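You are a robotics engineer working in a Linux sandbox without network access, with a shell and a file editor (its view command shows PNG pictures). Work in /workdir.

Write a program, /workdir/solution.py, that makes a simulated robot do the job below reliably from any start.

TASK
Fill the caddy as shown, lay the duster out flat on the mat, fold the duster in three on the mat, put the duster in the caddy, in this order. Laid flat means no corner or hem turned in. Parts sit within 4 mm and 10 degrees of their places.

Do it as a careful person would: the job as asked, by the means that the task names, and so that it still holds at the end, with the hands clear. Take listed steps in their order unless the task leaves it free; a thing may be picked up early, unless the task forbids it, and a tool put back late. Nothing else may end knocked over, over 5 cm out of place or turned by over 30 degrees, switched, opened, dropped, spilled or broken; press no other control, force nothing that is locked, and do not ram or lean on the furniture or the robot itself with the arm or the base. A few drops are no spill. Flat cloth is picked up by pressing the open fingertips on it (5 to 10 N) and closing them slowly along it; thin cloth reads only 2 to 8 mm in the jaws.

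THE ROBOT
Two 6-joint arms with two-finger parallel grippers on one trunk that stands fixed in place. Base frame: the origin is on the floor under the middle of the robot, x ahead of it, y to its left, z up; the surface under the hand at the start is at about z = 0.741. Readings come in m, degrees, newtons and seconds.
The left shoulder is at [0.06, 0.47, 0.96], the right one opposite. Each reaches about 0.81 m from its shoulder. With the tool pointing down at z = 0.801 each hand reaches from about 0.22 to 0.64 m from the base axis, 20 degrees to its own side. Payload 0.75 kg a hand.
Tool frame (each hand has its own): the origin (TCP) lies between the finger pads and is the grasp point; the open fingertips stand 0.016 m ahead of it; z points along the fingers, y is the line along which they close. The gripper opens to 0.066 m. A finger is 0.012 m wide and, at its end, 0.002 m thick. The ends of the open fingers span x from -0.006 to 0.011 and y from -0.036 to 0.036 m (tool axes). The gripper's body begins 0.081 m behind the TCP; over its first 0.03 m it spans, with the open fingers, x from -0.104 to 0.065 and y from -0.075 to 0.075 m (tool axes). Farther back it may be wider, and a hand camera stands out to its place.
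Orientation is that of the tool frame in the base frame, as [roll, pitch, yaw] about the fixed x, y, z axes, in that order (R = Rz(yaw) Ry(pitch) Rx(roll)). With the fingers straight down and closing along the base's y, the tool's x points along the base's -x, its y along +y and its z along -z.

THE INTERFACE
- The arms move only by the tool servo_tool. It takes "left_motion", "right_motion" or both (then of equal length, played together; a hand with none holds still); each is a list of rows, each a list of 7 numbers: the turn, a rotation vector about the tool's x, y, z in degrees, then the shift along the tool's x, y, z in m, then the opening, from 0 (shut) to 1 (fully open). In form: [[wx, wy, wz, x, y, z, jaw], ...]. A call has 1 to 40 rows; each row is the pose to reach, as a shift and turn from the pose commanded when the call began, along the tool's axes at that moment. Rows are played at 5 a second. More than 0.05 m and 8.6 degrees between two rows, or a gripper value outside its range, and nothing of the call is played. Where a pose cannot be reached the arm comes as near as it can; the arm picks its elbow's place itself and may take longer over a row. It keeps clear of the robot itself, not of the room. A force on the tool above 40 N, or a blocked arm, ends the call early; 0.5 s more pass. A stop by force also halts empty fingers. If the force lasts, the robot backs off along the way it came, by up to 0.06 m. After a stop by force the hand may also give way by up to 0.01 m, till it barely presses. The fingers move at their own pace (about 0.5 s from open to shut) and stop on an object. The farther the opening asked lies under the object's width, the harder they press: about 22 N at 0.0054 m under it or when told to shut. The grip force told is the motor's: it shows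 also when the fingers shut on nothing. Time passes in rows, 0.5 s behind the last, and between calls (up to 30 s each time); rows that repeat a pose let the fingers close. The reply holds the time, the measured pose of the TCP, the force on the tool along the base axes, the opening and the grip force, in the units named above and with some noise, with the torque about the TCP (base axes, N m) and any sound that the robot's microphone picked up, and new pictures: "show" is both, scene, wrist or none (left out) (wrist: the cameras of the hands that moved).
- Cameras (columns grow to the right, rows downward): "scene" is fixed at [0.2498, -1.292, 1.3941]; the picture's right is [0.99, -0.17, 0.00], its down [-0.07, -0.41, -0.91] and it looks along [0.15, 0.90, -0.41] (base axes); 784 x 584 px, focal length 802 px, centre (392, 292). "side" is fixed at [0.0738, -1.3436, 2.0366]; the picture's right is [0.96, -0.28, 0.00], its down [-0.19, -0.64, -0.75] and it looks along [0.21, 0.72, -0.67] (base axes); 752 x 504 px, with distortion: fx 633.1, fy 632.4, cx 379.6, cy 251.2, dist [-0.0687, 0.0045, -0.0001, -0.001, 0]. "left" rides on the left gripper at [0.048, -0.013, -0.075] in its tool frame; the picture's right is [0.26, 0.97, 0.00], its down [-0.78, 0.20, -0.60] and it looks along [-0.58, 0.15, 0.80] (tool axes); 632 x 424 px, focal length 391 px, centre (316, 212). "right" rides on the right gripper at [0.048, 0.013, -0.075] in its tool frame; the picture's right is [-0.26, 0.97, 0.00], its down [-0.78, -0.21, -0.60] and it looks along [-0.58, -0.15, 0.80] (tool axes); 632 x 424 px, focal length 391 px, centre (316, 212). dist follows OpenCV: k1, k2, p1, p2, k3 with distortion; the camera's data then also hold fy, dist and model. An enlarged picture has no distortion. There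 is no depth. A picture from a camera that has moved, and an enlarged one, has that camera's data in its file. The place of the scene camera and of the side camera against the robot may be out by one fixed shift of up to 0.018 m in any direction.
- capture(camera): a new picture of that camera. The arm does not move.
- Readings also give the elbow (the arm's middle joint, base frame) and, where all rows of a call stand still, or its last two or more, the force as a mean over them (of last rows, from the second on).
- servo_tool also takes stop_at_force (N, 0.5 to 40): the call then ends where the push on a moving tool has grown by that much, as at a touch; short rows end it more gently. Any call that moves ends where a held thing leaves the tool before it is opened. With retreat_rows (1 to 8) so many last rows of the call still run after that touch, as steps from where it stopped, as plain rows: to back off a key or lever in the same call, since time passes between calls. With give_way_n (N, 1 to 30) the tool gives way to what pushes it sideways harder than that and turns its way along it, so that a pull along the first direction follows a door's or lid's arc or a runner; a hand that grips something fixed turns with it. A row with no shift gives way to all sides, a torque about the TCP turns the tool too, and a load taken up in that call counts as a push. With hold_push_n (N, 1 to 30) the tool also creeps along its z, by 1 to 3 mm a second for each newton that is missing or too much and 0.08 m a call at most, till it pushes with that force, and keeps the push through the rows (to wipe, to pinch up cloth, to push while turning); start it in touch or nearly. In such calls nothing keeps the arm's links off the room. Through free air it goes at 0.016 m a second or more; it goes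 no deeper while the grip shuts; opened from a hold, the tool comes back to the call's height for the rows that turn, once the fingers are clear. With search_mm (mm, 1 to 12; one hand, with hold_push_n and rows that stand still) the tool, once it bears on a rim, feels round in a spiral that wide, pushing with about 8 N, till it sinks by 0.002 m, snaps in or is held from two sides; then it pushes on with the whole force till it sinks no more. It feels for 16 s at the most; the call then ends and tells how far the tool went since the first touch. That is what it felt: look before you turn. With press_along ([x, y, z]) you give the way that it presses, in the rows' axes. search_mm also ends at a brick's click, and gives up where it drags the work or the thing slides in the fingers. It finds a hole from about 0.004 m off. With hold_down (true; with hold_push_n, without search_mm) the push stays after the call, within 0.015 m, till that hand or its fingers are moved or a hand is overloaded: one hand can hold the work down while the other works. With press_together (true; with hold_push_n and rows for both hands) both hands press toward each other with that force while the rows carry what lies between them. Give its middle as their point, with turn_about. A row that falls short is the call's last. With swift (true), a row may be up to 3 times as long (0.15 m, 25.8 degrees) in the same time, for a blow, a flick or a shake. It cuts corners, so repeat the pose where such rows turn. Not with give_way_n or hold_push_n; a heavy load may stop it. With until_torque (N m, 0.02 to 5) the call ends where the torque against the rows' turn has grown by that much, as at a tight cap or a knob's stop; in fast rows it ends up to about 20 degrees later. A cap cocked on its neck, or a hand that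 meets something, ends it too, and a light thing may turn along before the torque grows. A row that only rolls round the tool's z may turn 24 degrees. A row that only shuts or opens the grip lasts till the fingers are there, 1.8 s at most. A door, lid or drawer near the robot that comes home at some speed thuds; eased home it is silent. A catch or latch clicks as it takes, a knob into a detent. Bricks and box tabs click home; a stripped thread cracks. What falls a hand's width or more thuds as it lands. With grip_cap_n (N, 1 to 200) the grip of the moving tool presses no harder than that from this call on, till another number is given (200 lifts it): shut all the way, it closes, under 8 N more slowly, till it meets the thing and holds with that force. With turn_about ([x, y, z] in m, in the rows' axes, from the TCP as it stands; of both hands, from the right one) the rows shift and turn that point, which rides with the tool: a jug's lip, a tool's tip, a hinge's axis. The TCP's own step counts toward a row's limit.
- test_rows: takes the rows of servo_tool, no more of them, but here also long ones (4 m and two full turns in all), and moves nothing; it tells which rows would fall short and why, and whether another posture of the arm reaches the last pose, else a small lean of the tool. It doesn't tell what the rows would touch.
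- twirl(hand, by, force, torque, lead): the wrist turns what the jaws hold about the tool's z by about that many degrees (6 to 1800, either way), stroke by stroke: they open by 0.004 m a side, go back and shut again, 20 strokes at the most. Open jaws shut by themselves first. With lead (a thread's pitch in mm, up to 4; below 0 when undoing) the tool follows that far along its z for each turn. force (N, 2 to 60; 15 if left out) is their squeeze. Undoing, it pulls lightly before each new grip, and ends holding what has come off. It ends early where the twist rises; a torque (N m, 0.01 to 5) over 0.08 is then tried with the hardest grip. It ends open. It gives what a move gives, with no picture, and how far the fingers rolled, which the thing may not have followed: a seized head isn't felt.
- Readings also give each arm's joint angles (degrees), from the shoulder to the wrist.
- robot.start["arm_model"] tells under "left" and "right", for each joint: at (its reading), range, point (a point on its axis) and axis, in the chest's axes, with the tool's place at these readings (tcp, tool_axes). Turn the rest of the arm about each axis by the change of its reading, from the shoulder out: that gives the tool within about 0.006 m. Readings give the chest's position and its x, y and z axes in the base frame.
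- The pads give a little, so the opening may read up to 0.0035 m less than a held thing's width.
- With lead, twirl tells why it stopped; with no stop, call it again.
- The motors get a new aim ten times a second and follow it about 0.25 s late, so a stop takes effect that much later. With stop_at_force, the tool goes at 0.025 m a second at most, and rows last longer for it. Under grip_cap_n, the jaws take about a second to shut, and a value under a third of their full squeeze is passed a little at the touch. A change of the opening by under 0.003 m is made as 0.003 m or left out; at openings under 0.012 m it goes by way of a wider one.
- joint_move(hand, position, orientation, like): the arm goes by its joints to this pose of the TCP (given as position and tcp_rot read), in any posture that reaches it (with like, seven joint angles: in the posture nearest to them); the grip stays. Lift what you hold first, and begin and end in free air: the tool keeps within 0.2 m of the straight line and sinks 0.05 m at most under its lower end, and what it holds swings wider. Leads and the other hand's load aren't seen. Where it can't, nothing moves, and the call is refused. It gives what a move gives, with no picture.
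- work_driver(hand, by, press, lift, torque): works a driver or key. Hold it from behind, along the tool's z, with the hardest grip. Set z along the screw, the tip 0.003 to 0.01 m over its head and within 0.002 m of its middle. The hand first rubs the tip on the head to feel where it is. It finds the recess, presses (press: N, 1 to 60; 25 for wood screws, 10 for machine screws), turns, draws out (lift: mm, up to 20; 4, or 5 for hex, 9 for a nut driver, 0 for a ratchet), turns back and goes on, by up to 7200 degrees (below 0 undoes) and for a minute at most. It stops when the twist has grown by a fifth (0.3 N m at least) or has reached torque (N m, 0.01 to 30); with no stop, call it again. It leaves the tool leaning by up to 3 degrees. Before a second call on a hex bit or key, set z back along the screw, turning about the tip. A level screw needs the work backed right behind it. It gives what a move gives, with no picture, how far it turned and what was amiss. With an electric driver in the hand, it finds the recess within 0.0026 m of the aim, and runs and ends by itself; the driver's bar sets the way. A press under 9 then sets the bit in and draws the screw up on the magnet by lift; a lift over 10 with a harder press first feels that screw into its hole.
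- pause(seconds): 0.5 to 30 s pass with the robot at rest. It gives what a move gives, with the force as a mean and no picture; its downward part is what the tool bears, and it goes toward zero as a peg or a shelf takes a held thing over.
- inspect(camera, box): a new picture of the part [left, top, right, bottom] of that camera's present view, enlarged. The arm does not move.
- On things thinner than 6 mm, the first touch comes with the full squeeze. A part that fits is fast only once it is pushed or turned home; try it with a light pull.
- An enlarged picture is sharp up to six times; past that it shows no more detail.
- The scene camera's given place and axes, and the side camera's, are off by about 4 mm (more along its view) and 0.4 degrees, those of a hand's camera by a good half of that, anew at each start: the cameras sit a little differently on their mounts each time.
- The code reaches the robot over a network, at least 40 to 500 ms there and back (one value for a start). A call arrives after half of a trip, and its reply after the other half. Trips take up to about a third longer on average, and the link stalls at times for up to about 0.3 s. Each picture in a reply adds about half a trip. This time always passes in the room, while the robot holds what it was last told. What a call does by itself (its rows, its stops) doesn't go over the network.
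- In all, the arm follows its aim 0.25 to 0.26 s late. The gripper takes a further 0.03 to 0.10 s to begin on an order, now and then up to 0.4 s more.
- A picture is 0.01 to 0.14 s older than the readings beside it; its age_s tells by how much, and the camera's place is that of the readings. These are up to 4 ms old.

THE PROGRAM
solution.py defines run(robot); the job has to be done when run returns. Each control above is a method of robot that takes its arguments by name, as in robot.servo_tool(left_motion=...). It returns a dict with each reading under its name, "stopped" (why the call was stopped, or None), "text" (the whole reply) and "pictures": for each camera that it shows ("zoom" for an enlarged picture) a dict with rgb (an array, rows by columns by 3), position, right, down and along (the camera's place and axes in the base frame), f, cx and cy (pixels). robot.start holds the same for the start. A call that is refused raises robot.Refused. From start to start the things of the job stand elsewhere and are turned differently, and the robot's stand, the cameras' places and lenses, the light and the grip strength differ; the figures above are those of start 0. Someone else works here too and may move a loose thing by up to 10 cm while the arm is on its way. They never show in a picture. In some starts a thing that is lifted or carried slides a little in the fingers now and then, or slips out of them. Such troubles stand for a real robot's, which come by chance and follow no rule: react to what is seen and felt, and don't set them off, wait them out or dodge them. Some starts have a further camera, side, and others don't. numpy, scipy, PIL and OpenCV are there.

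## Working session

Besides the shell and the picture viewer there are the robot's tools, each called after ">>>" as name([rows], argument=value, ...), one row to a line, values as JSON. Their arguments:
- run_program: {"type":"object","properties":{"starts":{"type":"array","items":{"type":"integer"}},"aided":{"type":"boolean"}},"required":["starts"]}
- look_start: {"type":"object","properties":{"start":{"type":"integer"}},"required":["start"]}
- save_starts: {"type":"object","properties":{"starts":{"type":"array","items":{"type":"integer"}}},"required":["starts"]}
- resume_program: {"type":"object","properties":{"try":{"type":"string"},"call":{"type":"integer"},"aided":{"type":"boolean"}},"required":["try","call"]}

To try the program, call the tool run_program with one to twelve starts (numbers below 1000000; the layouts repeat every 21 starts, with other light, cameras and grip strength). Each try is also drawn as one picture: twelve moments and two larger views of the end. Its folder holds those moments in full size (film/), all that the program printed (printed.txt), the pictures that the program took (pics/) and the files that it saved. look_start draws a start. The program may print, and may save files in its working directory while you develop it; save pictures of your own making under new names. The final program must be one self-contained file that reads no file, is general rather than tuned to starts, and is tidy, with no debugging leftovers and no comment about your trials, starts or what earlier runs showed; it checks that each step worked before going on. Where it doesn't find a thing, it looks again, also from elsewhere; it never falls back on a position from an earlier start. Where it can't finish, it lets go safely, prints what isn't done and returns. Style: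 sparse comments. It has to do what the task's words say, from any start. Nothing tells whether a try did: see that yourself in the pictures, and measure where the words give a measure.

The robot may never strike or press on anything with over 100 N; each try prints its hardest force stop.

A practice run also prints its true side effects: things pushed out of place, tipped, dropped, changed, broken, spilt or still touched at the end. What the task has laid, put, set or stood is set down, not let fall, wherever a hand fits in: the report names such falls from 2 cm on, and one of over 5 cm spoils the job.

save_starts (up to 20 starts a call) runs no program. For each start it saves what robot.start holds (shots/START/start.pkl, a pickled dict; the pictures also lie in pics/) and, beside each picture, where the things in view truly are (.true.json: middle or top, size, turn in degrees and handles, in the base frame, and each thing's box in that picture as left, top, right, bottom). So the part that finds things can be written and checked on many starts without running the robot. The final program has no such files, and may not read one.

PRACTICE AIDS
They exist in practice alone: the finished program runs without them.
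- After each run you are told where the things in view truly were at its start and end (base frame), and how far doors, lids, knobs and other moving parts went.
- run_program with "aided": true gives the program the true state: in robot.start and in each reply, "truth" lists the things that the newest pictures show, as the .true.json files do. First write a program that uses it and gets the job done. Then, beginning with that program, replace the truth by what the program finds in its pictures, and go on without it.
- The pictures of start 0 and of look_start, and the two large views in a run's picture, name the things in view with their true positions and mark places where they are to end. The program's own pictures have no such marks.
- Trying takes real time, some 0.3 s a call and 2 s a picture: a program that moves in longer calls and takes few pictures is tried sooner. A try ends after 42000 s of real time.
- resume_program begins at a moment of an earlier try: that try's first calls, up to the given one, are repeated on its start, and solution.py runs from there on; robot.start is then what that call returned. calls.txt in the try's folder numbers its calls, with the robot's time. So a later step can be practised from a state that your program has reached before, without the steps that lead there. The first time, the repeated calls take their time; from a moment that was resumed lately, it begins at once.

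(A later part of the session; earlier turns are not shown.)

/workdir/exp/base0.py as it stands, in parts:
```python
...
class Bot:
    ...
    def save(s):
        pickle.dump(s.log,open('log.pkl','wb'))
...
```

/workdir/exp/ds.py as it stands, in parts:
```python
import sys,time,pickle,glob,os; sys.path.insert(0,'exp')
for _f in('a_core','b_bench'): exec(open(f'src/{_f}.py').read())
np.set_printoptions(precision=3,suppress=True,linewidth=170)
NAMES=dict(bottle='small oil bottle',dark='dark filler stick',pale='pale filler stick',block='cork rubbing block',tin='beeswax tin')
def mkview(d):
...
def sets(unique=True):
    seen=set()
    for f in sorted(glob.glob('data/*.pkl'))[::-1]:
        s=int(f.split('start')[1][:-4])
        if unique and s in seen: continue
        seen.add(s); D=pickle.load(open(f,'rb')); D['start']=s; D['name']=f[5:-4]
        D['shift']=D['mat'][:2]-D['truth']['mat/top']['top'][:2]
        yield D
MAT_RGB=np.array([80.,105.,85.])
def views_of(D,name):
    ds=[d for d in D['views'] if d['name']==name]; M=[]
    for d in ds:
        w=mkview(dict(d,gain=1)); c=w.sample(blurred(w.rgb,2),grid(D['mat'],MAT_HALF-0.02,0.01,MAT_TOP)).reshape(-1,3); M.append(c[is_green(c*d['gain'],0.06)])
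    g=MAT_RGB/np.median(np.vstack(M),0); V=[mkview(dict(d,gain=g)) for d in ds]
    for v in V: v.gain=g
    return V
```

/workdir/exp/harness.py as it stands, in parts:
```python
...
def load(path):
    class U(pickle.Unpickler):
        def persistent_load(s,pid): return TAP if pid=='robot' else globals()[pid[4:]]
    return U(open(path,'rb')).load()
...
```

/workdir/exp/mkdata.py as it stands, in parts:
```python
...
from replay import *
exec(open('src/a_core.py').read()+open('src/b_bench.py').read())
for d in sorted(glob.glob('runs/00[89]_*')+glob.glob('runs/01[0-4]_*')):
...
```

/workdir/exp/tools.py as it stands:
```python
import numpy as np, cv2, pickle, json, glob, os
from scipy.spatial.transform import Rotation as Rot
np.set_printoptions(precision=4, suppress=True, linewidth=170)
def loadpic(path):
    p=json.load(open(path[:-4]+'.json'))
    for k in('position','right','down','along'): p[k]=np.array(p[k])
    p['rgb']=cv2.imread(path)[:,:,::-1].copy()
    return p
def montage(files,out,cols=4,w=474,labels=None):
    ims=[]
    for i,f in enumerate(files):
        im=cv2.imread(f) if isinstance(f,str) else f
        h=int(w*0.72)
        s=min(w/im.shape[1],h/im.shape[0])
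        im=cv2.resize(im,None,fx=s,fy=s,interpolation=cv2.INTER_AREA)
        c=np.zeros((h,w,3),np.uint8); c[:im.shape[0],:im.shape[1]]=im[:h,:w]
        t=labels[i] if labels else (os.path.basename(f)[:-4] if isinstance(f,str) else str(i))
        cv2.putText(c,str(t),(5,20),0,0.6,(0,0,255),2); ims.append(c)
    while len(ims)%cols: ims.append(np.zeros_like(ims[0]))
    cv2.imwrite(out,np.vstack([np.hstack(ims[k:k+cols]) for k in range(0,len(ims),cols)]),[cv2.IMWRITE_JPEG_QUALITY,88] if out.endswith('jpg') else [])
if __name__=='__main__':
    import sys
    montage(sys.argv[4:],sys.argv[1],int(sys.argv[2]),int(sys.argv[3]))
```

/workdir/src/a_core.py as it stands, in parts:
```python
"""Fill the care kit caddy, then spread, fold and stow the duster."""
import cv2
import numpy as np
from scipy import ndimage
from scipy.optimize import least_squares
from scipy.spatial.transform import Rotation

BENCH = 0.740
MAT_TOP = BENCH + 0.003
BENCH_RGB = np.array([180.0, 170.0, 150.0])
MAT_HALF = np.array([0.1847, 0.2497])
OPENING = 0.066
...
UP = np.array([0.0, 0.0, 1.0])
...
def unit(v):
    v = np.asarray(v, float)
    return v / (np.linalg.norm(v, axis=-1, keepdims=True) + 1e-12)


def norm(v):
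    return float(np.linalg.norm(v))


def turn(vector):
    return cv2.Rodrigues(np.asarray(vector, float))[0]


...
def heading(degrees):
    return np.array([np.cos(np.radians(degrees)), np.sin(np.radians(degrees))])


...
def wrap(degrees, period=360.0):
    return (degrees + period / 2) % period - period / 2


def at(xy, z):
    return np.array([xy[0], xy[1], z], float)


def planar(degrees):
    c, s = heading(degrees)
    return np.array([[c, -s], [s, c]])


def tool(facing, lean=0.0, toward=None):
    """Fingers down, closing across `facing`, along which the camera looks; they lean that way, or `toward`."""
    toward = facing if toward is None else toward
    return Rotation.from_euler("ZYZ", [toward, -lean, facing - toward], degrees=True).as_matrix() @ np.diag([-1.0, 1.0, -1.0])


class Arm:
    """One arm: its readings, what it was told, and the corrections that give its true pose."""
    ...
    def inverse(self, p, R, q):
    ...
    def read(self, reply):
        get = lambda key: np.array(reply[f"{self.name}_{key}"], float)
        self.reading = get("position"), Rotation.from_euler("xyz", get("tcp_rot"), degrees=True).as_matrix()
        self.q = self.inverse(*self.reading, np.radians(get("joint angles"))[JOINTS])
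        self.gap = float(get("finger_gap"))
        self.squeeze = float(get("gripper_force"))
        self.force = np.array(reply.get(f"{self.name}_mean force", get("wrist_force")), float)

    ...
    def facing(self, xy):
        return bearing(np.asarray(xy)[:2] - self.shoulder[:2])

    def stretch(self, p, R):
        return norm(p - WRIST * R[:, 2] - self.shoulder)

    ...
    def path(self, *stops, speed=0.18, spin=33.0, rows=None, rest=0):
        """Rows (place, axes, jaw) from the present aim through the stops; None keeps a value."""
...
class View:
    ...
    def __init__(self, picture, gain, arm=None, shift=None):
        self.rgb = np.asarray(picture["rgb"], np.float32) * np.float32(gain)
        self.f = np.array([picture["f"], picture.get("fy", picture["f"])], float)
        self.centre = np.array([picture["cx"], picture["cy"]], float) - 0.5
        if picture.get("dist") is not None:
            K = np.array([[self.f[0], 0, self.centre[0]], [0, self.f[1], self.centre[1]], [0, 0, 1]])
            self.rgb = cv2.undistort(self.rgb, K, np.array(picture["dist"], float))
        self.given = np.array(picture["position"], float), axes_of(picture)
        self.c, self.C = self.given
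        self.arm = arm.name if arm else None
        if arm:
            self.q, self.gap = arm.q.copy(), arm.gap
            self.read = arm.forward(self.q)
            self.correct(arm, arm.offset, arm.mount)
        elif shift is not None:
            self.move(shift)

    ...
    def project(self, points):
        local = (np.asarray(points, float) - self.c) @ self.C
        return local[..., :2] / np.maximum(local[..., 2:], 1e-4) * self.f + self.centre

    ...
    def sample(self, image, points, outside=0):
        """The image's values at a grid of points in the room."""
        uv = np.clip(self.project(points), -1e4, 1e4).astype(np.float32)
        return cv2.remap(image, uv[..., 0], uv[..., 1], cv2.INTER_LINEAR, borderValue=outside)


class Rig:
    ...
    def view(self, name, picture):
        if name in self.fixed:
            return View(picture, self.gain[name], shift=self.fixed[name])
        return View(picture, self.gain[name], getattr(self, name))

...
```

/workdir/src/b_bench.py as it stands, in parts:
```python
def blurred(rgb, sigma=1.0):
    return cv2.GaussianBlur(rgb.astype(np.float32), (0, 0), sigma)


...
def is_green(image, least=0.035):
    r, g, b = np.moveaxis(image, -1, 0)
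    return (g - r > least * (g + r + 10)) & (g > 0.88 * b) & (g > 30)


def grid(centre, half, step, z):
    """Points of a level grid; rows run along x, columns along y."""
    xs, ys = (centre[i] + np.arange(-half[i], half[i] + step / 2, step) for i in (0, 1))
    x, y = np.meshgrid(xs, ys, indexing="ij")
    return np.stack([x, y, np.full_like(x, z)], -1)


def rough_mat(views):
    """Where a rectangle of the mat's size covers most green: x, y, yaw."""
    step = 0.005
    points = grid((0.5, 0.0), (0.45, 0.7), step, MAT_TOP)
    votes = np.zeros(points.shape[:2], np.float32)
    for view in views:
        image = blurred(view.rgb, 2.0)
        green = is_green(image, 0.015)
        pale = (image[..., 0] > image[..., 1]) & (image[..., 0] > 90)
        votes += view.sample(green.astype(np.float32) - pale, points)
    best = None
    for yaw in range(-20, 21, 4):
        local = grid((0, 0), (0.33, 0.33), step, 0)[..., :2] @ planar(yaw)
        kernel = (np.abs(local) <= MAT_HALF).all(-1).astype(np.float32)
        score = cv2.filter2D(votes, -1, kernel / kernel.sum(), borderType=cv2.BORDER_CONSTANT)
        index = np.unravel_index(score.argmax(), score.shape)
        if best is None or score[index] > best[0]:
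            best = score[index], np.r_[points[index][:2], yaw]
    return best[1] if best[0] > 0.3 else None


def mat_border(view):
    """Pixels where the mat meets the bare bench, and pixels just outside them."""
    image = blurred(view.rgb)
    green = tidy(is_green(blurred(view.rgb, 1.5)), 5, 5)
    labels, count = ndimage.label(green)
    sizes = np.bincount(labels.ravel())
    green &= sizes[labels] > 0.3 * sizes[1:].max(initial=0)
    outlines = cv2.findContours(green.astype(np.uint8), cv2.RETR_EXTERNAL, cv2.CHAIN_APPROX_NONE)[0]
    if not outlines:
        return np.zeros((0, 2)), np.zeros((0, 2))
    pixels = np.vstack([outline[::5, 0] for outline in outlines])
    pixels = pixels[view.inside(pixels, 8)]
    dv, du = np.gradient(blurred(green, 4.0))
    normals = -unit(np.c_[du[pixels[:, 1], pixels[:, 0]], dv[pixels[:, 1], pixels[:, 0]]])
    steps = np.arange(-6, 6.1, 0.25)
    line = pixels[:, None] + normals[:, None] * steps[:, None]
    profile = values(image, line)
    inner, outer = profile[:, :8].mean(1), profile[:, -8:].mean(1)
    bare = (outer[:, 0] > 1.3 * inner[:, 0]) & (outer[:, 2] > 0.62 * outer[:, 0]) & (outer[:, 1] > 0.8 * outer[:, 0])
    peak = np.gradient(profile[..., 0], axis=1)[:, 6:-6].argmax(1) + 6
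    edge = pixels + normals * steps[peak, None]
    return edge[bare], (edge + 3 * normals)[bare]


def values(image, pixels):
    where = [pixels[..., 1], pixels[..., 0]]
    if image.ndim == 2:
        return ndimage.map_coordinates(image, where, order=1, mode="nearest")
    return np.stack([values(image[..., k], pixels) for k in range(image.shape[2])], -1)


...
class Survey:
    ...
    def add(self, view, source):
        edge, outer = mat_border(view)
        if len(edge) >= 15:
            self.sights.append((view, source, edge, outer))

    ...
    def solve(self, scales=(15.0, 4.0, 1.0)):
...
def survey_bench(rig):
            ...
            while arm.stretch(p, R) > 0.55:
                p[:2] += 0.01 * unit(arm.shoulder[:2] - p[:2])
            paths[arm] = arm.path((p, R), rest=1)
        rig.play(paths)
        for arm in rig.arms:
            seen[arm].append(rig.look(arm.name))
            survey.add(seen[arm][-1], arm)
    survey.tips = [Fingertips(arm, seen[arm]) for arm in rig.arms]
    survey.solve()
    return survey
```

View /workdir/v/p3.png

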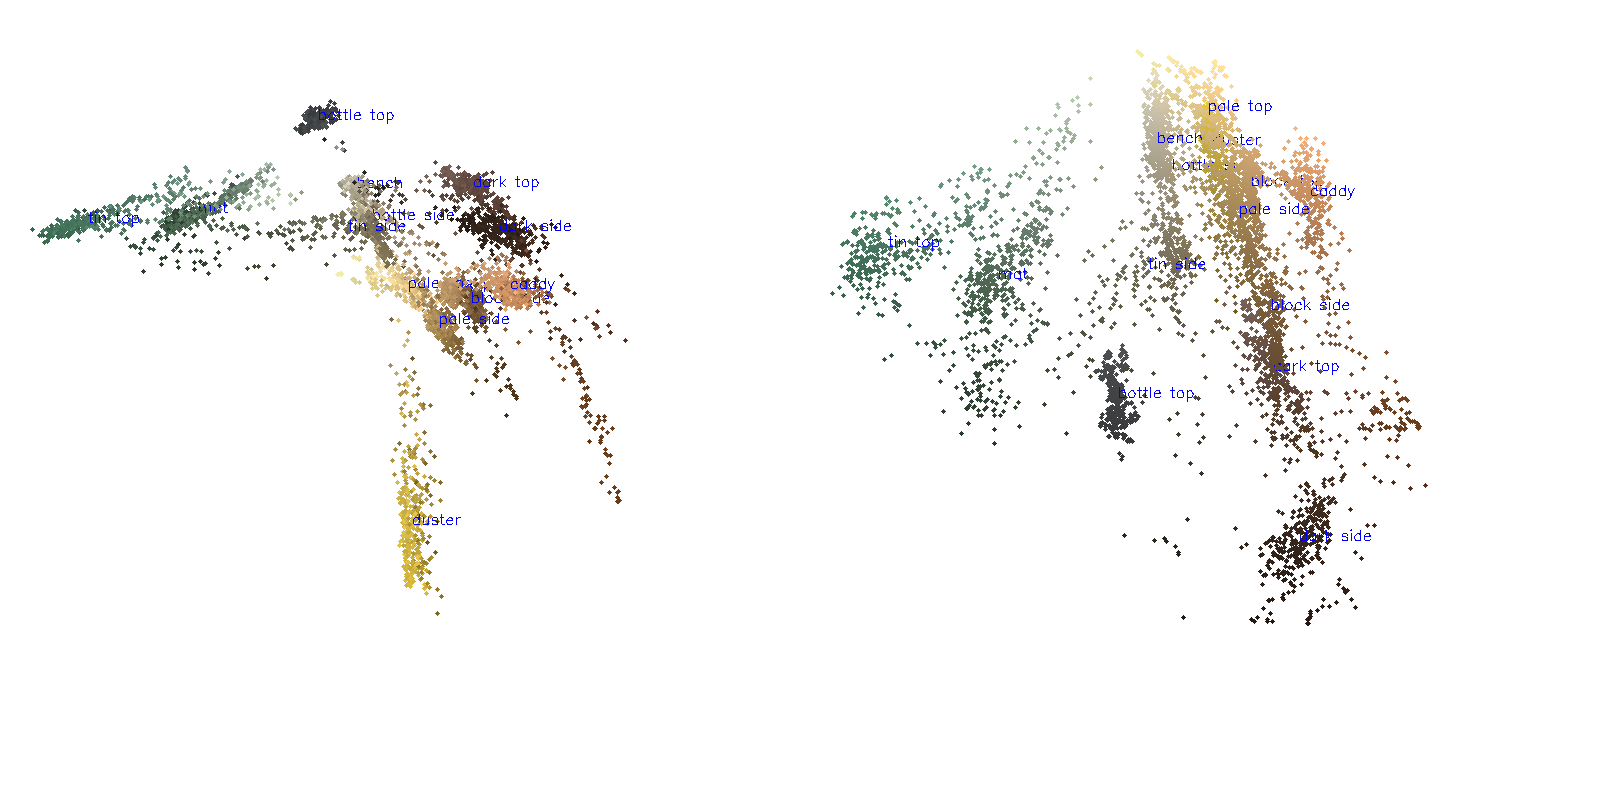

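```bash
cd /workdir; python3 - <<'E'
s=open('src/a_core.py').read()
s=s.replace('''MAT_HALF = np''','''MAT_RGB = np.array([80.0, 105.0, 85.0])
MAT_HALF = np''')
s=s.replace('''        self.rgb = np.asarray(picture["rgb"], np.float32) * np.float32(gain)
''','''        self.gain = np.float32(gain)
        self.rgb = np.asarray(picture["rgb"], np.float32) * self.gain
''')
s=s.replace('''import cv2
import numpy''','''from functools import cached_property, lru_cache

import cv2
import numpy''')
open('src/a_core.py','w').write(s)
s=open('src/b_bench.py').read()
s=s.replace('''    survey.solve()
    return survey
''','''    survey.solve()
    cloth = grid(survey.mat, MAT_HALF - 0.02, 0.01, MAT_TOP)
    for arm in rig.arms:
        colours = np.vstack([view.sample(blurred(view.rgb, 2), cloth).reshape(-1, 3) for view in seen[arm] + [views[arm.name]]])
        rig.gain[arm.name] = rig.gain[arm.name] * MAT_RGB / np.median(colours[is_green(colours, 0.06)], 0)
    return survey
''')
open('src/b_bench.py','w').write(s)
E
cat > src/c_sight.py <<'E'
# Each material from shade to light, with the camera balanced on the mat.
PALETTE = {
    "bench": [(70, 64, 49), (130, 122, 103), (182, 173, 151), (235, 225, 200)],
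    "mat": [(30, 42, 32), (80, 105, 85), (115, 137, 119), (160, 178, 160)],
    "grey": [(8, 8, 8), (66, 67, 69), (150, 151, 150), (280, 280, 275)],
    "duster": [(60, 48, 14), (140, 118, 44), (199, 172, 60), (245, 215, 85), (200, 176, 88), (150, 129, 66)],
    "lid": [(26, 56, 39), (67, 119, 93), (105, 160, 132)],
    "amber": [(45, 21, 6), (105, 58, 22), (140, 90, 55)],
    "dark": [(28, 19, 14), (54, 38, 29), (99, 74, 64), (135, 107, 97)],
    "tan": [(70, 51, 30), (124, 94, 60), (186, 148, 101), (290, 250, 178), (223, 190, 130), (160, 129, 80), (105, 80, 44)],
    "caddy": [(50, 31, 18), (115, 79, 50), (198, 143, 98), (260, 190, 133)],
}
# The corners of a finger in the tool's axes, y from the pad outward.
FINGER = np.array([[x, y, z] for xs, ys, z in (((-3, 10), (-1, 3), 17), ((-8, 15), (-1, 10), -4), ((-22, 24), (-1, 36), -60))
                   for x in xs for y in ys]) / 1000


def tint(rgb):
    r, g, b = np.moveaxis(np.log(np.asarray(rgb, np.float32) + 8), -1, 0)
    return np.stack([r - g, 0.8 * (b - g), 0.3 * g], -1)


@lru_cache(4)
def colour_table(gain):
    """For every colour of a camera, how likely each material is; bright colours clip."""
    levels = np.arange(2, 256, 4)
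    colours = tint(np.stack(np.meshgrid(levels, levels, levels, indexing="ij"), -1).reshape(-1, 3) * gain)
    weights = []
    for shades in map(np.array, PALETTE.values()):
        shades = np.vstack([np.geomspace(a, b, 10) for a, b in zip(shades, shades[1:])])
        distance = cKDTree(tint(np.minimum(shades, 254 * np.array(gain)))).query(colours)[0]
        weights.append((1 + (distance / 0.05) ** 2) ** -2.0)
    return dict(zip(PALETTE, np.float32(weights / (np.sum(weights, 0) + 0.01))))


def pick_up(image, pixels):
    pixels = np.clip(pixels, -1e4, 1e4).astype(np.float32)
    return cv2.remap(image, pixels[..., 0], pixels[..., 1], cv2.INTER_LINEAR)


class Sight:
    """A hand's view, sorted by material."""

    def __init__(self, view):
        self.view = view
        self.image = blurred(view.rgb, 0.7)
        index = np.clip(blurred(view.rgb, 1.0) / view.gain / 4, 0, 63).astype(np.int32)
        self.index = index @ np.array([4096, 64, 1], np.int32)
        self.shade = np.log(self.image + 20)
        self.free = np.zeros(self.index.shape, np.float32)
        self.free[4:-4, 4:-4] = 1
        p, R = view.tool
        for side in (1, -1):
            self.hide(p + (FINGER + [0, view.gap / 2, 0]) * [1, side, 1] @ R.T)

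    def hide(self, points):
        pixels = np.clip(self.view.project(points), -5e3, 5e3)
        cv2.fillConvexPoly(self.free, cv2.convexHull(pixels.round().astype(np.int32)), 0)

    def share(self, *materials):
        table = colour_table(tuple(self.view.gain))
        return sum(table[name] for name in materials)[self.index]

    def silhouette(self, points, count=48):
        """Points round the outline of a convex solid, and its outward normals in the picture."""
        pixels = self.view.project(points)
        hull = cv2.convexHull(pixels.astype(np.float32), returnPoints=False)[:, 0]
        hull = np.r_[hull, hull[0]]
        steps = np.diff(pixels[hull], axis=0)
        way = np.r_[0, np.cumsum(np.linalg.norm(steps, axis=1))]
        t = (np.arange(count) + 0.5) / count * way[-1]
        rim = np.stack([np.interp(t, way, points[hull, k]) for k in range(3)], 1)
        return rim, unit(steps[np.clip(np.searchsorted(way, t) - 1, 0, len(steps) - 1)][:, ::-1] * [1, -1])

    def edges(self, rim, normals, shifts, reach, share=None):
        """For each shift of the rim: how much of it shows as an edge, and how much of it is in view."""
        pixels = self.view.project(rim + shifts[:, None])
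        inner, outer = pixels - reach * normals, pixels + reach * normals
        free = pick_up(self.free, inner) * pick_up(self.free, outer)
        step = np.tanh(np.linalg.norm(pick_up(self.shade, inner) - pick_up(self.shade, outer), axis=-1) / 0.45)
        if share is not None:
            inner, outer = pick_up(share, inner - normals), pick_up(share, outer + normals)
            step = 0.5 * (step * (0.3 + 0.7 * inner) + inner - outer)
        return (step * free).mean(1), free.mean(1)


def drum(radius, *heights, centre=(0, 0)):
    return np.array([at(centre + radius * heading(a), z) for z in heights for a in range(0, 360, 10)])


def slab(half, *heights, centre=(0, 0)):
    return np.array([at(np.add(centre, np.multiply(half, s)), z) for z in heights for s in ((1, 1), (-1, 1), (-1, -1), (1, -1))])


def placed(points, place):
    """Points of a thing that stands at x, y, z with a yaw."""
    return points @ turn(np.radians(place[3]) * UP).T + place[:3]


def refine(score, place, passes):
    """Grid search about a place; each pass gives the span and step of the shift, then of the yaw."""
    best = 0.0
    for span, step, swing, tick in passes:
        shifts = grid((0, 0), (span, span), step, 0).reshape(-1, 3)
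        yaws = place[3] + np.arange(-swing, swing + tick / 2, tick)
        scores = np.array([score(np.r_[place[:3], yaw], shifts, step) for yaw in yaws])
        k, i = np.unravel_index(scores.argmax(), scores.shape)
        best, place = float(scores[k, i]), np.r_[place[:3] + shifts[i], yaws[k]]
    return best, place


def reach_for(sight, place, step):
    return max(1.3, 1.2 * step * sight.view.f[0] / norm(place[:3] - sight.view.c))


class Part:
    """A part of the kit: its size, its looks as convex pieces, and its socket in the caddy."""

    def __init__(self, name, width, height, pieces, socket, length=None):
        self.name, self.width, self.height, self.pieces, self.socket = name, width, height, pieces, np.array(socket)
        self.round = length is None
        self.half = np.array([length or width, width]) / 2
        self.solid = np.vstack([points for points, _ in pieces])

    def scorer(self, sights):
        shares = [[sight.share(*materials) for _, materials in self.pieces] for sight in sights]

        def score(place, shifts, step):
            found = seen = 0
            for sight, maps in zip(sights, shares):
                for (points, _), share in zip(self.pieces, maps):
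                    rim, normals = sight.silhouette(placed(points, place))
                    shown, free = sight.edges(rim, normals, shifts, reach_for(sight, place, step), share)
                    found, seen = found + shown, seen + free
            return found / (seen + 0.2 * len(self.pieces))
        return score

    def candidates(self, sights, centre, half, z, count):
        """Places where the part's colours fill its volume."""
        step = 0.003
        points = grid(centre, half, step, z)
        found = seen = 0
        for sight in sights:
            for solid, materials in self.pieces:
                share = sight.share(*materials) * sight.free
                for height in np.linspace(solid[:, 2].min(), solid[:, 2].max(), 4):
                    found = found + sight.view.sample(share, points + height * UP)
                    seen = seen + sight.view.sample(sight.free, points + height * UP)
        fill = blurred(found / (seen + len(self.pieces)), 0.25 * self.width / step)
        peaks = (fill == ndimage.maximum_filter(fill, 7)) & (fill > 0.15)
        return [np.r_[p, 0] for p in points[peaks][np.argsort(-fill[peaks])[:count]]]

    def find(self, sights, centre, half, z):
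        """The best place for the part within a patch of the bench, and how well it fits there."""
        score = self.scorer(sights)
        turns = (0, 0, 0) if self.round else (90, 10, 2)
        passes = [(0.012, 0.002, turns[0], 10), (0.003, 0.0006, turns[1], 2), (0.0008, 0.0002, turns[2], 0.5)]
        rough = [refine(score, place, passes[:1]) for place in self.candidates(sights, centre, half, z, 8)]
        fits = [refine(score, place, passes[1:]) for _, place in sorted(rough, key=lambda fit: -fit[0])[:3]]
        return max(fits, key=lambda fit: fit[0], default=(0.0, None))


# In the leaflet's order.
PARTS = [
    Part("oil bottle", 0.030, 0.083, [(drum(0.015, 0.0, 0.056), ("amber",)), (drum(0.010, 0.071, 0.083), ("grey",))], (0.118, 0.068)),
    Part("dark stick", 0.016, 0.050, [(np.vstack([drum(0.008, 0.0, 0.046), drum(0.0056, 0.05)]), ("dark",))], (0.054, 0.068)),
    Part("pale stick", 0.016, 0.050, [(np.vstack([drum(0.008, 0.0, 0.046), drum(0.0056, 0.05)]), ("tan",))], (0.004, 0.068)),
    Part("cork block", 0.024, 0.036, [(slab((0.022, 0.012), 0.0, 0.036), ("tan",))], (-0.052, 0.068), length=0.044),
    Part("beeswax tin", 0.046, 0.034, [(drum(0.023, 0.023, 0.034), ("lid",))], (-0.120, 0.068)),
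]


E
sed -i 's/^from scipy.spatial.transform import Rotation/from scipy.spatial import cKDTree\nfrom scipy.spatial.transform import Rotation/' src/a_core.py
sed -i "s/for _f in('a_core','b_bench')/for _f in('a_core','b_bench','c_sight')/; s/for v in V: v.gain=g/for v in V: v.gain=np.float32(g)/" exp/ds.py
cat > /tmp/t.py <<'E'
exec(open('exp/ds.py').read())
np.set_printoptions(precision=1,suppress=True,linewidth=200)
ims=[]
for D in sets():
    t0=time.time(); S=[Sight(v) for v in views_of(D,'left') if v.i in(2,17,11)]; out=[]
    im=[np.clip(s.view.rgb*(0.6+0.4*s.free[...,None])+[60,0,0]*(1-s.free[...,None]),0,255).astype(np.uint8) for s in S]
    for p,n in zip(PARTS,NAMES.values()):
        q,pl=p.find(S,(0.40,0.33),(0.18,0.33),BENCH); t=D['truth'][n]
        out.append((round(q,2),((pl[:2]-t['centre'][:2]-D['shift'])*1e3).round(),) if pl is not None else None)
        if not p.round: out.append(round(wrap(pl[3]-t['yaw'],180),1))
        for s,i in zip(S,im):
            for pts,_ in p.pieces: cv2.polylines(i,[(s.view.project(s.silhouette(placed(pts,pl))[0])*8).astype(np.int32)],True,(255,0,255),1,cv2.LINE_AA,3)
    print(D['start'],str(out).replace('array','').replace('np.float64',''),round(time.time()-t0,1))
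    if D['start'] in(42,4): ims+=[i[:,:,::-1] for i in im]
from tools import montage
montage(ims,'v/p4.jpg',3,632)
E
python3 /tmp/t.py | tr -d '()' 
```

```text
82 [0.39, [-1., -0.], 0.73, [-1., -1.], 0.55, [-0., -2.], 0.53, [-1., -0.], 1.0, 0.36, [-2., -1.]] 1.4
61 [0.36, [-1.,  0.], 0.64, [-1., -0.], 0.54, [-1., -1.], 0.53, [-0., -0.], 1.0, 0.31, [-2., -2.]] 1.3
6 [0.41, [ 1., -0.], 0.61, [-1.,  0.], 0.66, [-0., -0.], 0.53, [ 1., -0.], 0.0, 0.35, [-0., -0.]] 1.5
40 [0.36, [-1., -1.], 0.69, [-1., -1.], 0.56, [-1., -2.], 0.58, [-1., -1.], 0.5, 0.33, [-2., -2.]] 1.3
23 [0.28, [-0.,  1.], 0.77, [ 0., -1.], 0.62, [-0.,  0.], 0.55, [-0.,  0.], 1.0, 0.4, [-1., -1.]] 1.5
22 [0.38, [3., 2.], 0.61, [2., 2.], 0.61, [3., 1.], 0.51, [4., 1.], 1.0, 0.3, [ 1., -0.]] 1.6
2 [0.27, [1., 1.], 0.68, [ 0., -0.], 0.57, [ 0., -0.], 0.49, [-0.,  1.], 0.5, 0.3, [-2., -1.]] 1.3
19 [0.34, [-2., -1.], 0.61, [-2., -0.], 0.53, [-1., -2.], 0.48, [-1., -1.], 0.0, 0.31, [-3., -2.]] 1.2
15 [0.42, [7., 2.], 0.75, [7., 4.], 0.66, [6., 1.], 0.62, [9., 1.], -1.5, 0.5, [5., 3.]] 1.4
1 [0.41, [4., 2.], 0.72, [3., 2.], 0.63, [4., 1.], 0.5, [3., 2.], 0.0, 0.37, [ 1., -0.]] 1.4
16 [0.04, [-54., -11.], 0.58, [-2., -1.], 0.48, [-3., -2.], 0.43, [-3., -0.], -2.0, 0.38, [-3., -1.]] 1.5
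42 [0.42, [1., 0.], 0.58, [ 0., -1.], 0.35, [ 1., -1.], 0.34, [1., 1.], 4.5, 0.4, [ 1., -1.]] 1.6
21 [0.06, [ 50., 199.], 0.68, [ 0., -0.], 0.62, [ 1., -1.], 0.51, [1., 0.], 2.5, 0.45, [ 1., -0.]] 1.2
0 [0.1, [-45.,  13.], 0.59, [ 0., -0.], 0.62, [ 1., -1.], 0.5, [1., 0.], 3.0, 0.4, [ 1., -1.]] 1.2
4 [0.39, [3., 1.], 0.6, [0., 1.], 0.63, [ 2., -0.], 0.56, [4., 0.], 0.5, 0.4, [ 2., -0.]] 1.2
3 [0.4, [1., 0.], 0.69, [1., 0.], 0.57, [1., 1.], 0.48, [1., 1.], -1.0, 0.44, [1., 0.]] 1.3
```

View /workdir/v/p4.jpg

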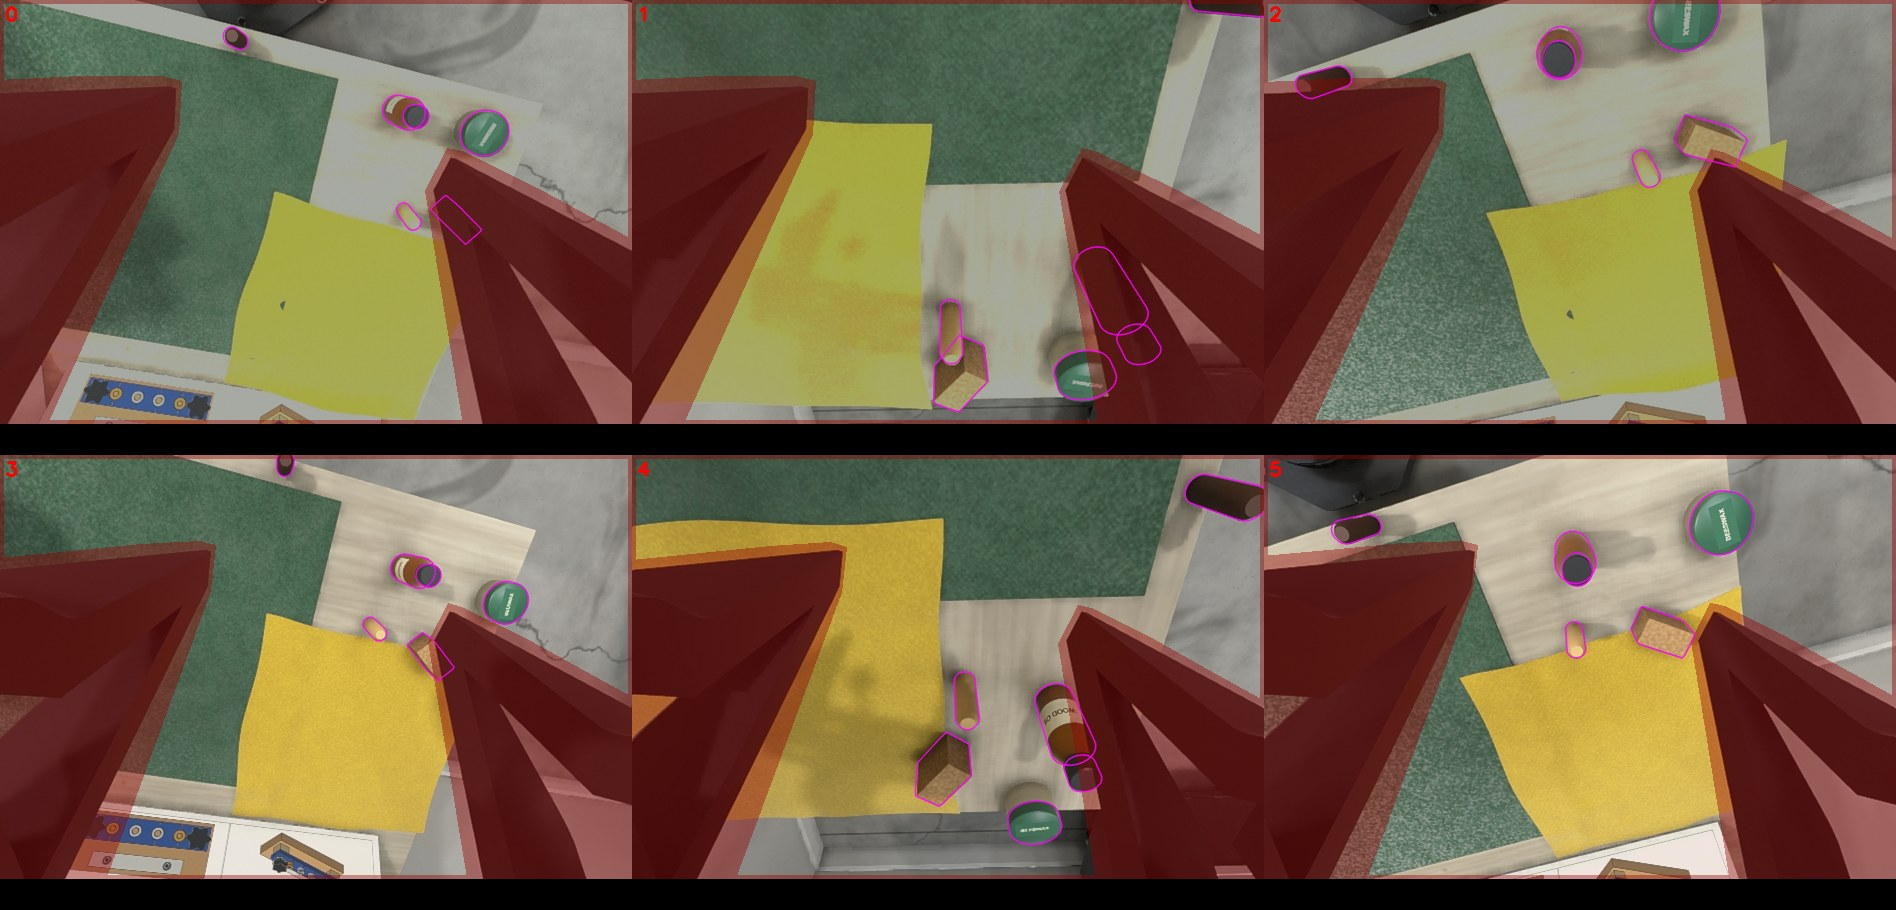

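```bash
cd /workdir; python3 - <<'E'
s=open('src/c_sight.py').read()
a=s.index('        found = seen = 0\n        for sight in sights:\n            for solid'); b=s.index('        peaks = (fill')
s=s[:a]+'''        fill = 1.0
        for solid, materials in self.pieces:
            found, seen = 0, 1
            for sight in sights:
                share = sight.share(*materials) * sight.free
                for height in np.linspace(solid[:, 2].min(), solid[:, 2].max(), 4):
                    found = found + sight.view.sample(share, points + height * UP)
                    seen = seen + sight.view.sample(sight.free, points + height * UP)
            fill = fill * blurred(found / seen, 0.25 * self.width / step) ** (1 / len(self.pieces))
'''+s[b:]
s=s.replace('(drum(0.015, 0.0, 0.056), ("amber",))','(drum(0.015, 0.0, 0.056), ("amber", "caddy"))')
s+='''CADDY_HALF = np.array([0.163, 0.102])
CADDY_TOP = BENCH + 0.030
TRAY, TRAY_HALF = np.array([0.0, -0.032]), np.array([0.156, 0.063])


def caddy_rims():
    """Points on the edges of the caddy's top, and the way across each."""
    loops = [slab(CADDY_HALF, 0), slab(TRAY_HALF, 0, centre=TRAY)]
    for part in PARTS:
        loops.append(drum(part.width / 2 + PLAY, 0, centre=part.socket) if part.round else slab(part.half[::-1] + PLAY, 0, centre=part.socket))
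    points, across = [], []
    for loop in loops:
        for a, b in zip(loop, np.roll(loop, -1, 0)):
            count = 1 if len(loop) > 4 else int(np.clip(norm(b - a) / 0.004, 5, 30))
            points += [a + (b - a) * (k + 0.5) / count for k in range(count)]
            across += [np.cross(unit(b - a), UP)] * count
    return np.array(points), np.array(across)


def caddy_scorer(sights):
    points, across = caddy_rims()

    def score(place, shifts, step):
        found = seen = 0
        rim, along = placed(points, place), placed(points + 0.001 * np.cross(across, UP), place)
        for sight in sights:
            normals = unit(sight.view.project(along) - sight.view.project(rim))[:, ::-1] * [1, -1]
            shown, free = sight.edges(rim, normals, shifts, reach_for(sight, place, step))
            found, seen = found + shown, seen + free
        return found / (seen + 0.05)
    return score


def find_caddy(sights, centre, half):
    step = 0.005
    points = grid(centre, np.add(half, 0.25), step, CADDY_TOP)
    votes = sum(sight.view.sample((sight.share("caddy") - 0.4) * sight.free, points) for sight in sights)
    score, fits = caddy_scorer(sights), []
    for _, (x, y, yaw) in sorted(rectangles(votes, points, CADDY_HALF, range(-60, 61, 5)), key=lambda fit: -fit[0])[:3]:
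        fits.append(refine(score, np.r_[x, y, CADDY_TOP, yaw], [(0.03, 0.003, 3, 1.5), (0.004, 0.001, 1.5, 0.5), (0.001, 0.00025, 0.4, 0.1)]))
    return max(fits, key=lambda fit: fit[0])


'''
s=s.replace("# In the leaflet's order.","PLAY = 0.0004\n# In the leaflet's order.")
open('src/c_sight.py','w').write(s)
s=open('src/b_bench.py').read()
a=s.index('    best = None\n    for yaw in range(-20'); b=s.index('def mat_border')
s=s[:a]+'''    cover, place = max(rectangles(votes, points, MAT_HALF, range(-20, 21, 4)), key=lambda fit: fit[0])
    return place if cover > 0.3 else None


'''+s[b:]
s=s.replace('def rough_mat(views):','''def rectangles(votes, points, half, yaws):
    """For each yaw, the most votes that a rectangle covers on a grid, and its x, y and yaw there."""
    step = points[1, 0, 0] - points[0, 0, 0]
    for yaw in yaws:
        local = grid((0, 0), [np.ceil(norm(half) / step) * step] * 2, step, 0)[..., :2] @ planar(yaw)
        kernel = (np.abs(local) <= half).all(-1).astype(np.float32)
        score = cv2.filter2D(np.float32(votes), -1, kernel / kernel.sum(), borderType=cv2.BORDER_CONSTANT)
        index = np.unravel_index(score.argmax(), score.shape)
        yield score[index], np.r_[points[index][:2], yaw]


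def rough_mat(views):''')
open('src/b_bench.py','w').write(s)
E
cat > /tmp/t.py <<'E'
exec(open('exp/ds.py').read())
np.set_printoptions(precision=1,suppress=True,linewidth=200)
acc=0;W=0
for D in sets():
    t0=time.time(); S=[Sight(v) for v in views_of(D,'left') if v.i in(2,17,11)]; out=[]
    p=PARTS[0]; q,pl=p.find(S,(0.40,0.33),(0.18,0.33),BENCH); t=D['truth'][NAMES['bottle']]
    out.append((round(q,2),((pl[:2]-t['centre'][:2]-D['shift'])*1e3).round(),))
    S=[Sight(v) for v in views_of(D,'right')]
    q,pl=find_caddy([s for s in S if s.view.i in(3,18)],(0.49,-0.37),(0.12,0.2)); t=D['truth']['caddy']
    print(D['start'],out,round(q,2),((pl[:2]-t['centre'][:2]-D['shift'])*1e3).round(),round(pl[3]-t['yaw']-90,1),round(time.time()-t0,1))
    for s in S:
        if s.view.i in(6,15,18,3):
            q,p2=refine(caddy_scorer([s]),pl,[(0.004,0.001,1,0.5),(0.001,0.00025,0.4,0.1)])
            G=grid((0,0.04),(0.175,0.08),0.00025,0); G=placed(G,p2); w=s.view.sample(s.free,G)[...,None]
            acc=acc+s.view.sample(s.view.rgb,G)*w; W=W+w
im=np.clip(acc/(W+1e-6),0,255).astype(np.uint8); np.save('/tmp/caddy.npy',im)
im=np.ascontiguousarray(im.transpose(1,0,2)[::-1,:,::-1])
for p in caddy_rims()[0]: cv2.circle(im,(int(round((p[0]+0.175)/0.00025)),int(round((0.12-p[1])/0.00025))),1,(255,0,0),-1)
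cv2.imwrite('v/p5.png',im)
E
python3 /tmp/t.py | tr -d '()' | sed 's/array//'
```

```text
82 [0.45, [-1., -0.]] 0.85 [2. 1.] 0.5 2.5
61 [0.43, [-1.,  0.]] 0.85 [2. 1.] 0.4 2.6
6 [0.52, [ 1., -0.]] 0.84 [-0.  0.] 0.2 2.6
40 [0.42, [-1., -1.]] 0.85 [2. 1.] 0.5 2.3
23 [0.38, [-0.,  1.]] 0.83 [1. 1.] 0.2 2.3
22 [0.43, [3., 2.]] 0.8 [-2. -0.] -0.1 2.3
2 [0.35, [-0.,  1.]] 0.85 [0. 1.] 0.2 2.3
19 [0.39, [-2., -1.]] 0.86 [2. 1.] 0.6 2.4
15 [0.49, [7., 2.]] 0.82 [-5. -1.] -1.0 2.4
1 [0.49, [4., 2.]] 0.86 [-2. -0.] -0.2 2.4
16 [0.43, [-1., -1.]] 0.87 [2. 0.] -0.1 2.3
42 [0.47, [1., 0.]] 0.8 [-1.  0.] -0.5 2.3
21 [0.5, [1., 0.]] 0.83 [-2.  0.] -0.5 2.3
0 [0.47, [ 1., -0.]] 0.86 [-2.  1.] -0.6 2.5
4 [0.47, [3., 1.]] 0.85 [-2.  0.] -0.1 2.6
3 [0.45, [1., 0.]] 0.85 [-0.  1.] -0.2 2.4
```

View /workdir/v/p5.png

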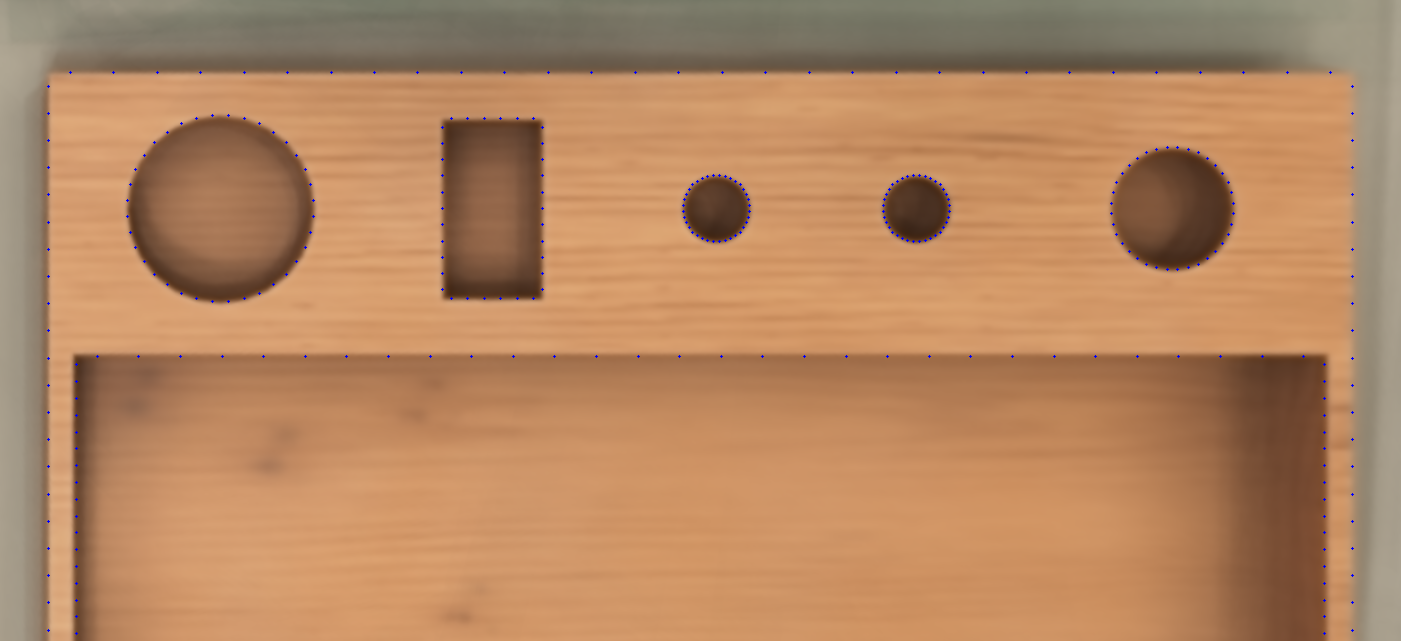

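```bash
cd /workdir; cat > /tmp/t.py <<'E'
exec(open('exp/ds.py').read())
s=pickle.load(open('shots/0/start.pkl','rb')); a=Arm('left',s); print(np.degrees(a.limits).round().tolist(), np.degrees(a.q).round())
for xy,z in(((0.26,0.45),0.77),((0.22,0.45),0.77),((0.26,0.45),0.9),((0.2,0.4),0.95),((0.33,0),0.77),((0.33,0),0.9)):
  for f in (0,):
    q=a.q
    for p,R,_ in a.path((at(xy,z),tool(a.facing(xy)+f))): q=a.inverse(p,R,q)
    print(xy,z,np.degrees(q).round(),round(a.stretch(p,R),3))
E
python3 /tmp/t.py; grep -h "search\|sank" -r runs/*/calls.txt | head -3; tail -5 runs/014_start1/calls.txt | cut -c1-200
```

```text
[[-175.0, 175.0], [-104.0, 70.0], [2.0, 178.0], [-175.0, 175.0], [-105.0, 126.0], [-175.0, 175.0]] [51. 15. 73.  0. 93. 51.]
(0.26, 0.45) 0.77 [  6.   7. 152.  -0.  21.  -0.] 0.201
(0.22, 0.45) 0.77 [  7.   3. 160.  -0.  17.  -0.] 0.162
(0.26, 0.45) 0.9 [  6. -21. 144.   0.  57.  -0.] 0.245
(0.2, 0.4) 0.95 [ 27. -36. 143.   0.  73.  -0.] 0.246
(0.33, 0) 0.77 [60. 52. 64.  0. 64. -0.] 0.542
(0.33, 0) 0.9 [60. 42. 56.  0. 82. -0.] 0.56
90 124.7 s servo_tool
91 125.8 s servo_tool
92 128.2 s servo_tool
93 128.3 s capture
94 128.4 s inspect
```

```bash
cd /workdir; cat > /tmp/t.py <<'E'
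exec(open('exp/ds.py').read())
for D in sets():
    out=[]
    for ids in((2,17,11),(17,)):
      for p,n in zip(PARTS,NAMES.values()):
        S=[Sight(v) for v in views_of(D,'left') if v.i in ids]
        q,pl=p.find(S,(0.40,0.33),(0.18,0.33),BENCH); t=D['truth'][n]; ok=pl is not None and norm(pl[:2]-t['centre'][:2])<0.015
        for s in S: s.hide(placed(p.solid*1.25,np.r_[t['centre'][:2]+D['shift'],BENCH-0.003,t['yaw']]))
        q2,_=p.find(S,(0.40,0.33),(0.18,0.33),BENCH); out.append('%.2f%s/%.2f'%(q,'' if ok else '!',q2))
    print(D['start'],*out)
E
python3 /tmp/t.py | sed 's/0\././g'
```

```text
82 .45/.00 .73/.00 .55/.24 .53/.15 .36/.00 .45/.00 .62/.00 .26!/.26 .47/.00 .40/.00
61 .43/.00 .64/.00 .54/.25 .53/.16 .31/.00 .41/.00 .49/.00 .26!/.26 .46/.00 .40/.00
6 .52/.10 .61/.00 .66/.30 .53/.19 .35/.00 .44/.09 .68/.00 .60/.30 .49/.14 .37/.00
40 .42/.00 .69/.00 .56/.27 .58/.16 .33/.00 .45/.00 .60/.10 .27!/.27 .51/.00 .38/.00
23 .38/.08 .77/.00 .62/.30 .55/.17 .40/.00 .39/.06 .68/.00 .55/.21 .50/.15 .38/.00
22 .43/.09 .61/.00 .61/.28 .51/.21 .30/.00 .44/.00 .63/.15 .52/.22 .45/.16 .32/.00
2 .35/.08 .68/.00 .57/.29 .49/.18 .30/.00 .37/.06 .60/.00 .52/.23 .43/.14 .28/.00
19 .39/.00 .61/.00 .53/.23 .48/.16 .31/.00 .42/.00 .52/.00 .20!/.20 .45/.00 .37/.00
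15 .49/.10 .75/.69 .66/.52 .62/.51 .50/.00 .43/.07 .68/.61 .59/.20 .54/.15 .48/.00
1 .49/.07 .72/.00 .63/.31 .50/.21 .37/.00 .48/.00 .67/.14 .58/.23 .53/.17 .38/.00
16 .43/.08 .58/.13 .48/.26 .43/.16 .38/.00 .44/.00 .52/.17 .42/.27 .42/.12 .32/.00
42 .47/.09 .58/.00 .35/.19 .34/.14 .40/.00 .47/.00 .61/.00 .36/.20 .36/.20 .40/.00
21 .50/.10 .68/.00 .62/.25 .51/.26 .45/.00 .48/.00 .56/.12 .59/.25 .50/.27 .42/.00
0 .47/.07 .59/.00 .62/.26 .50/.23 .40/.00 .47/.00 .53/.00 .58/.23 .52/.18 .46/.00
4 .47/.10 .60/.00 .63/.25 .56/.22 .40/.00 .47/.00 .53/.00 .55/.24 .54/.18 .43/.00
3 .45/.08 .69/.00 .57/.23 .48/.18 .44/.00 .40/.00 .56/.00 .54/.27 .48/.20 .40/.00
```

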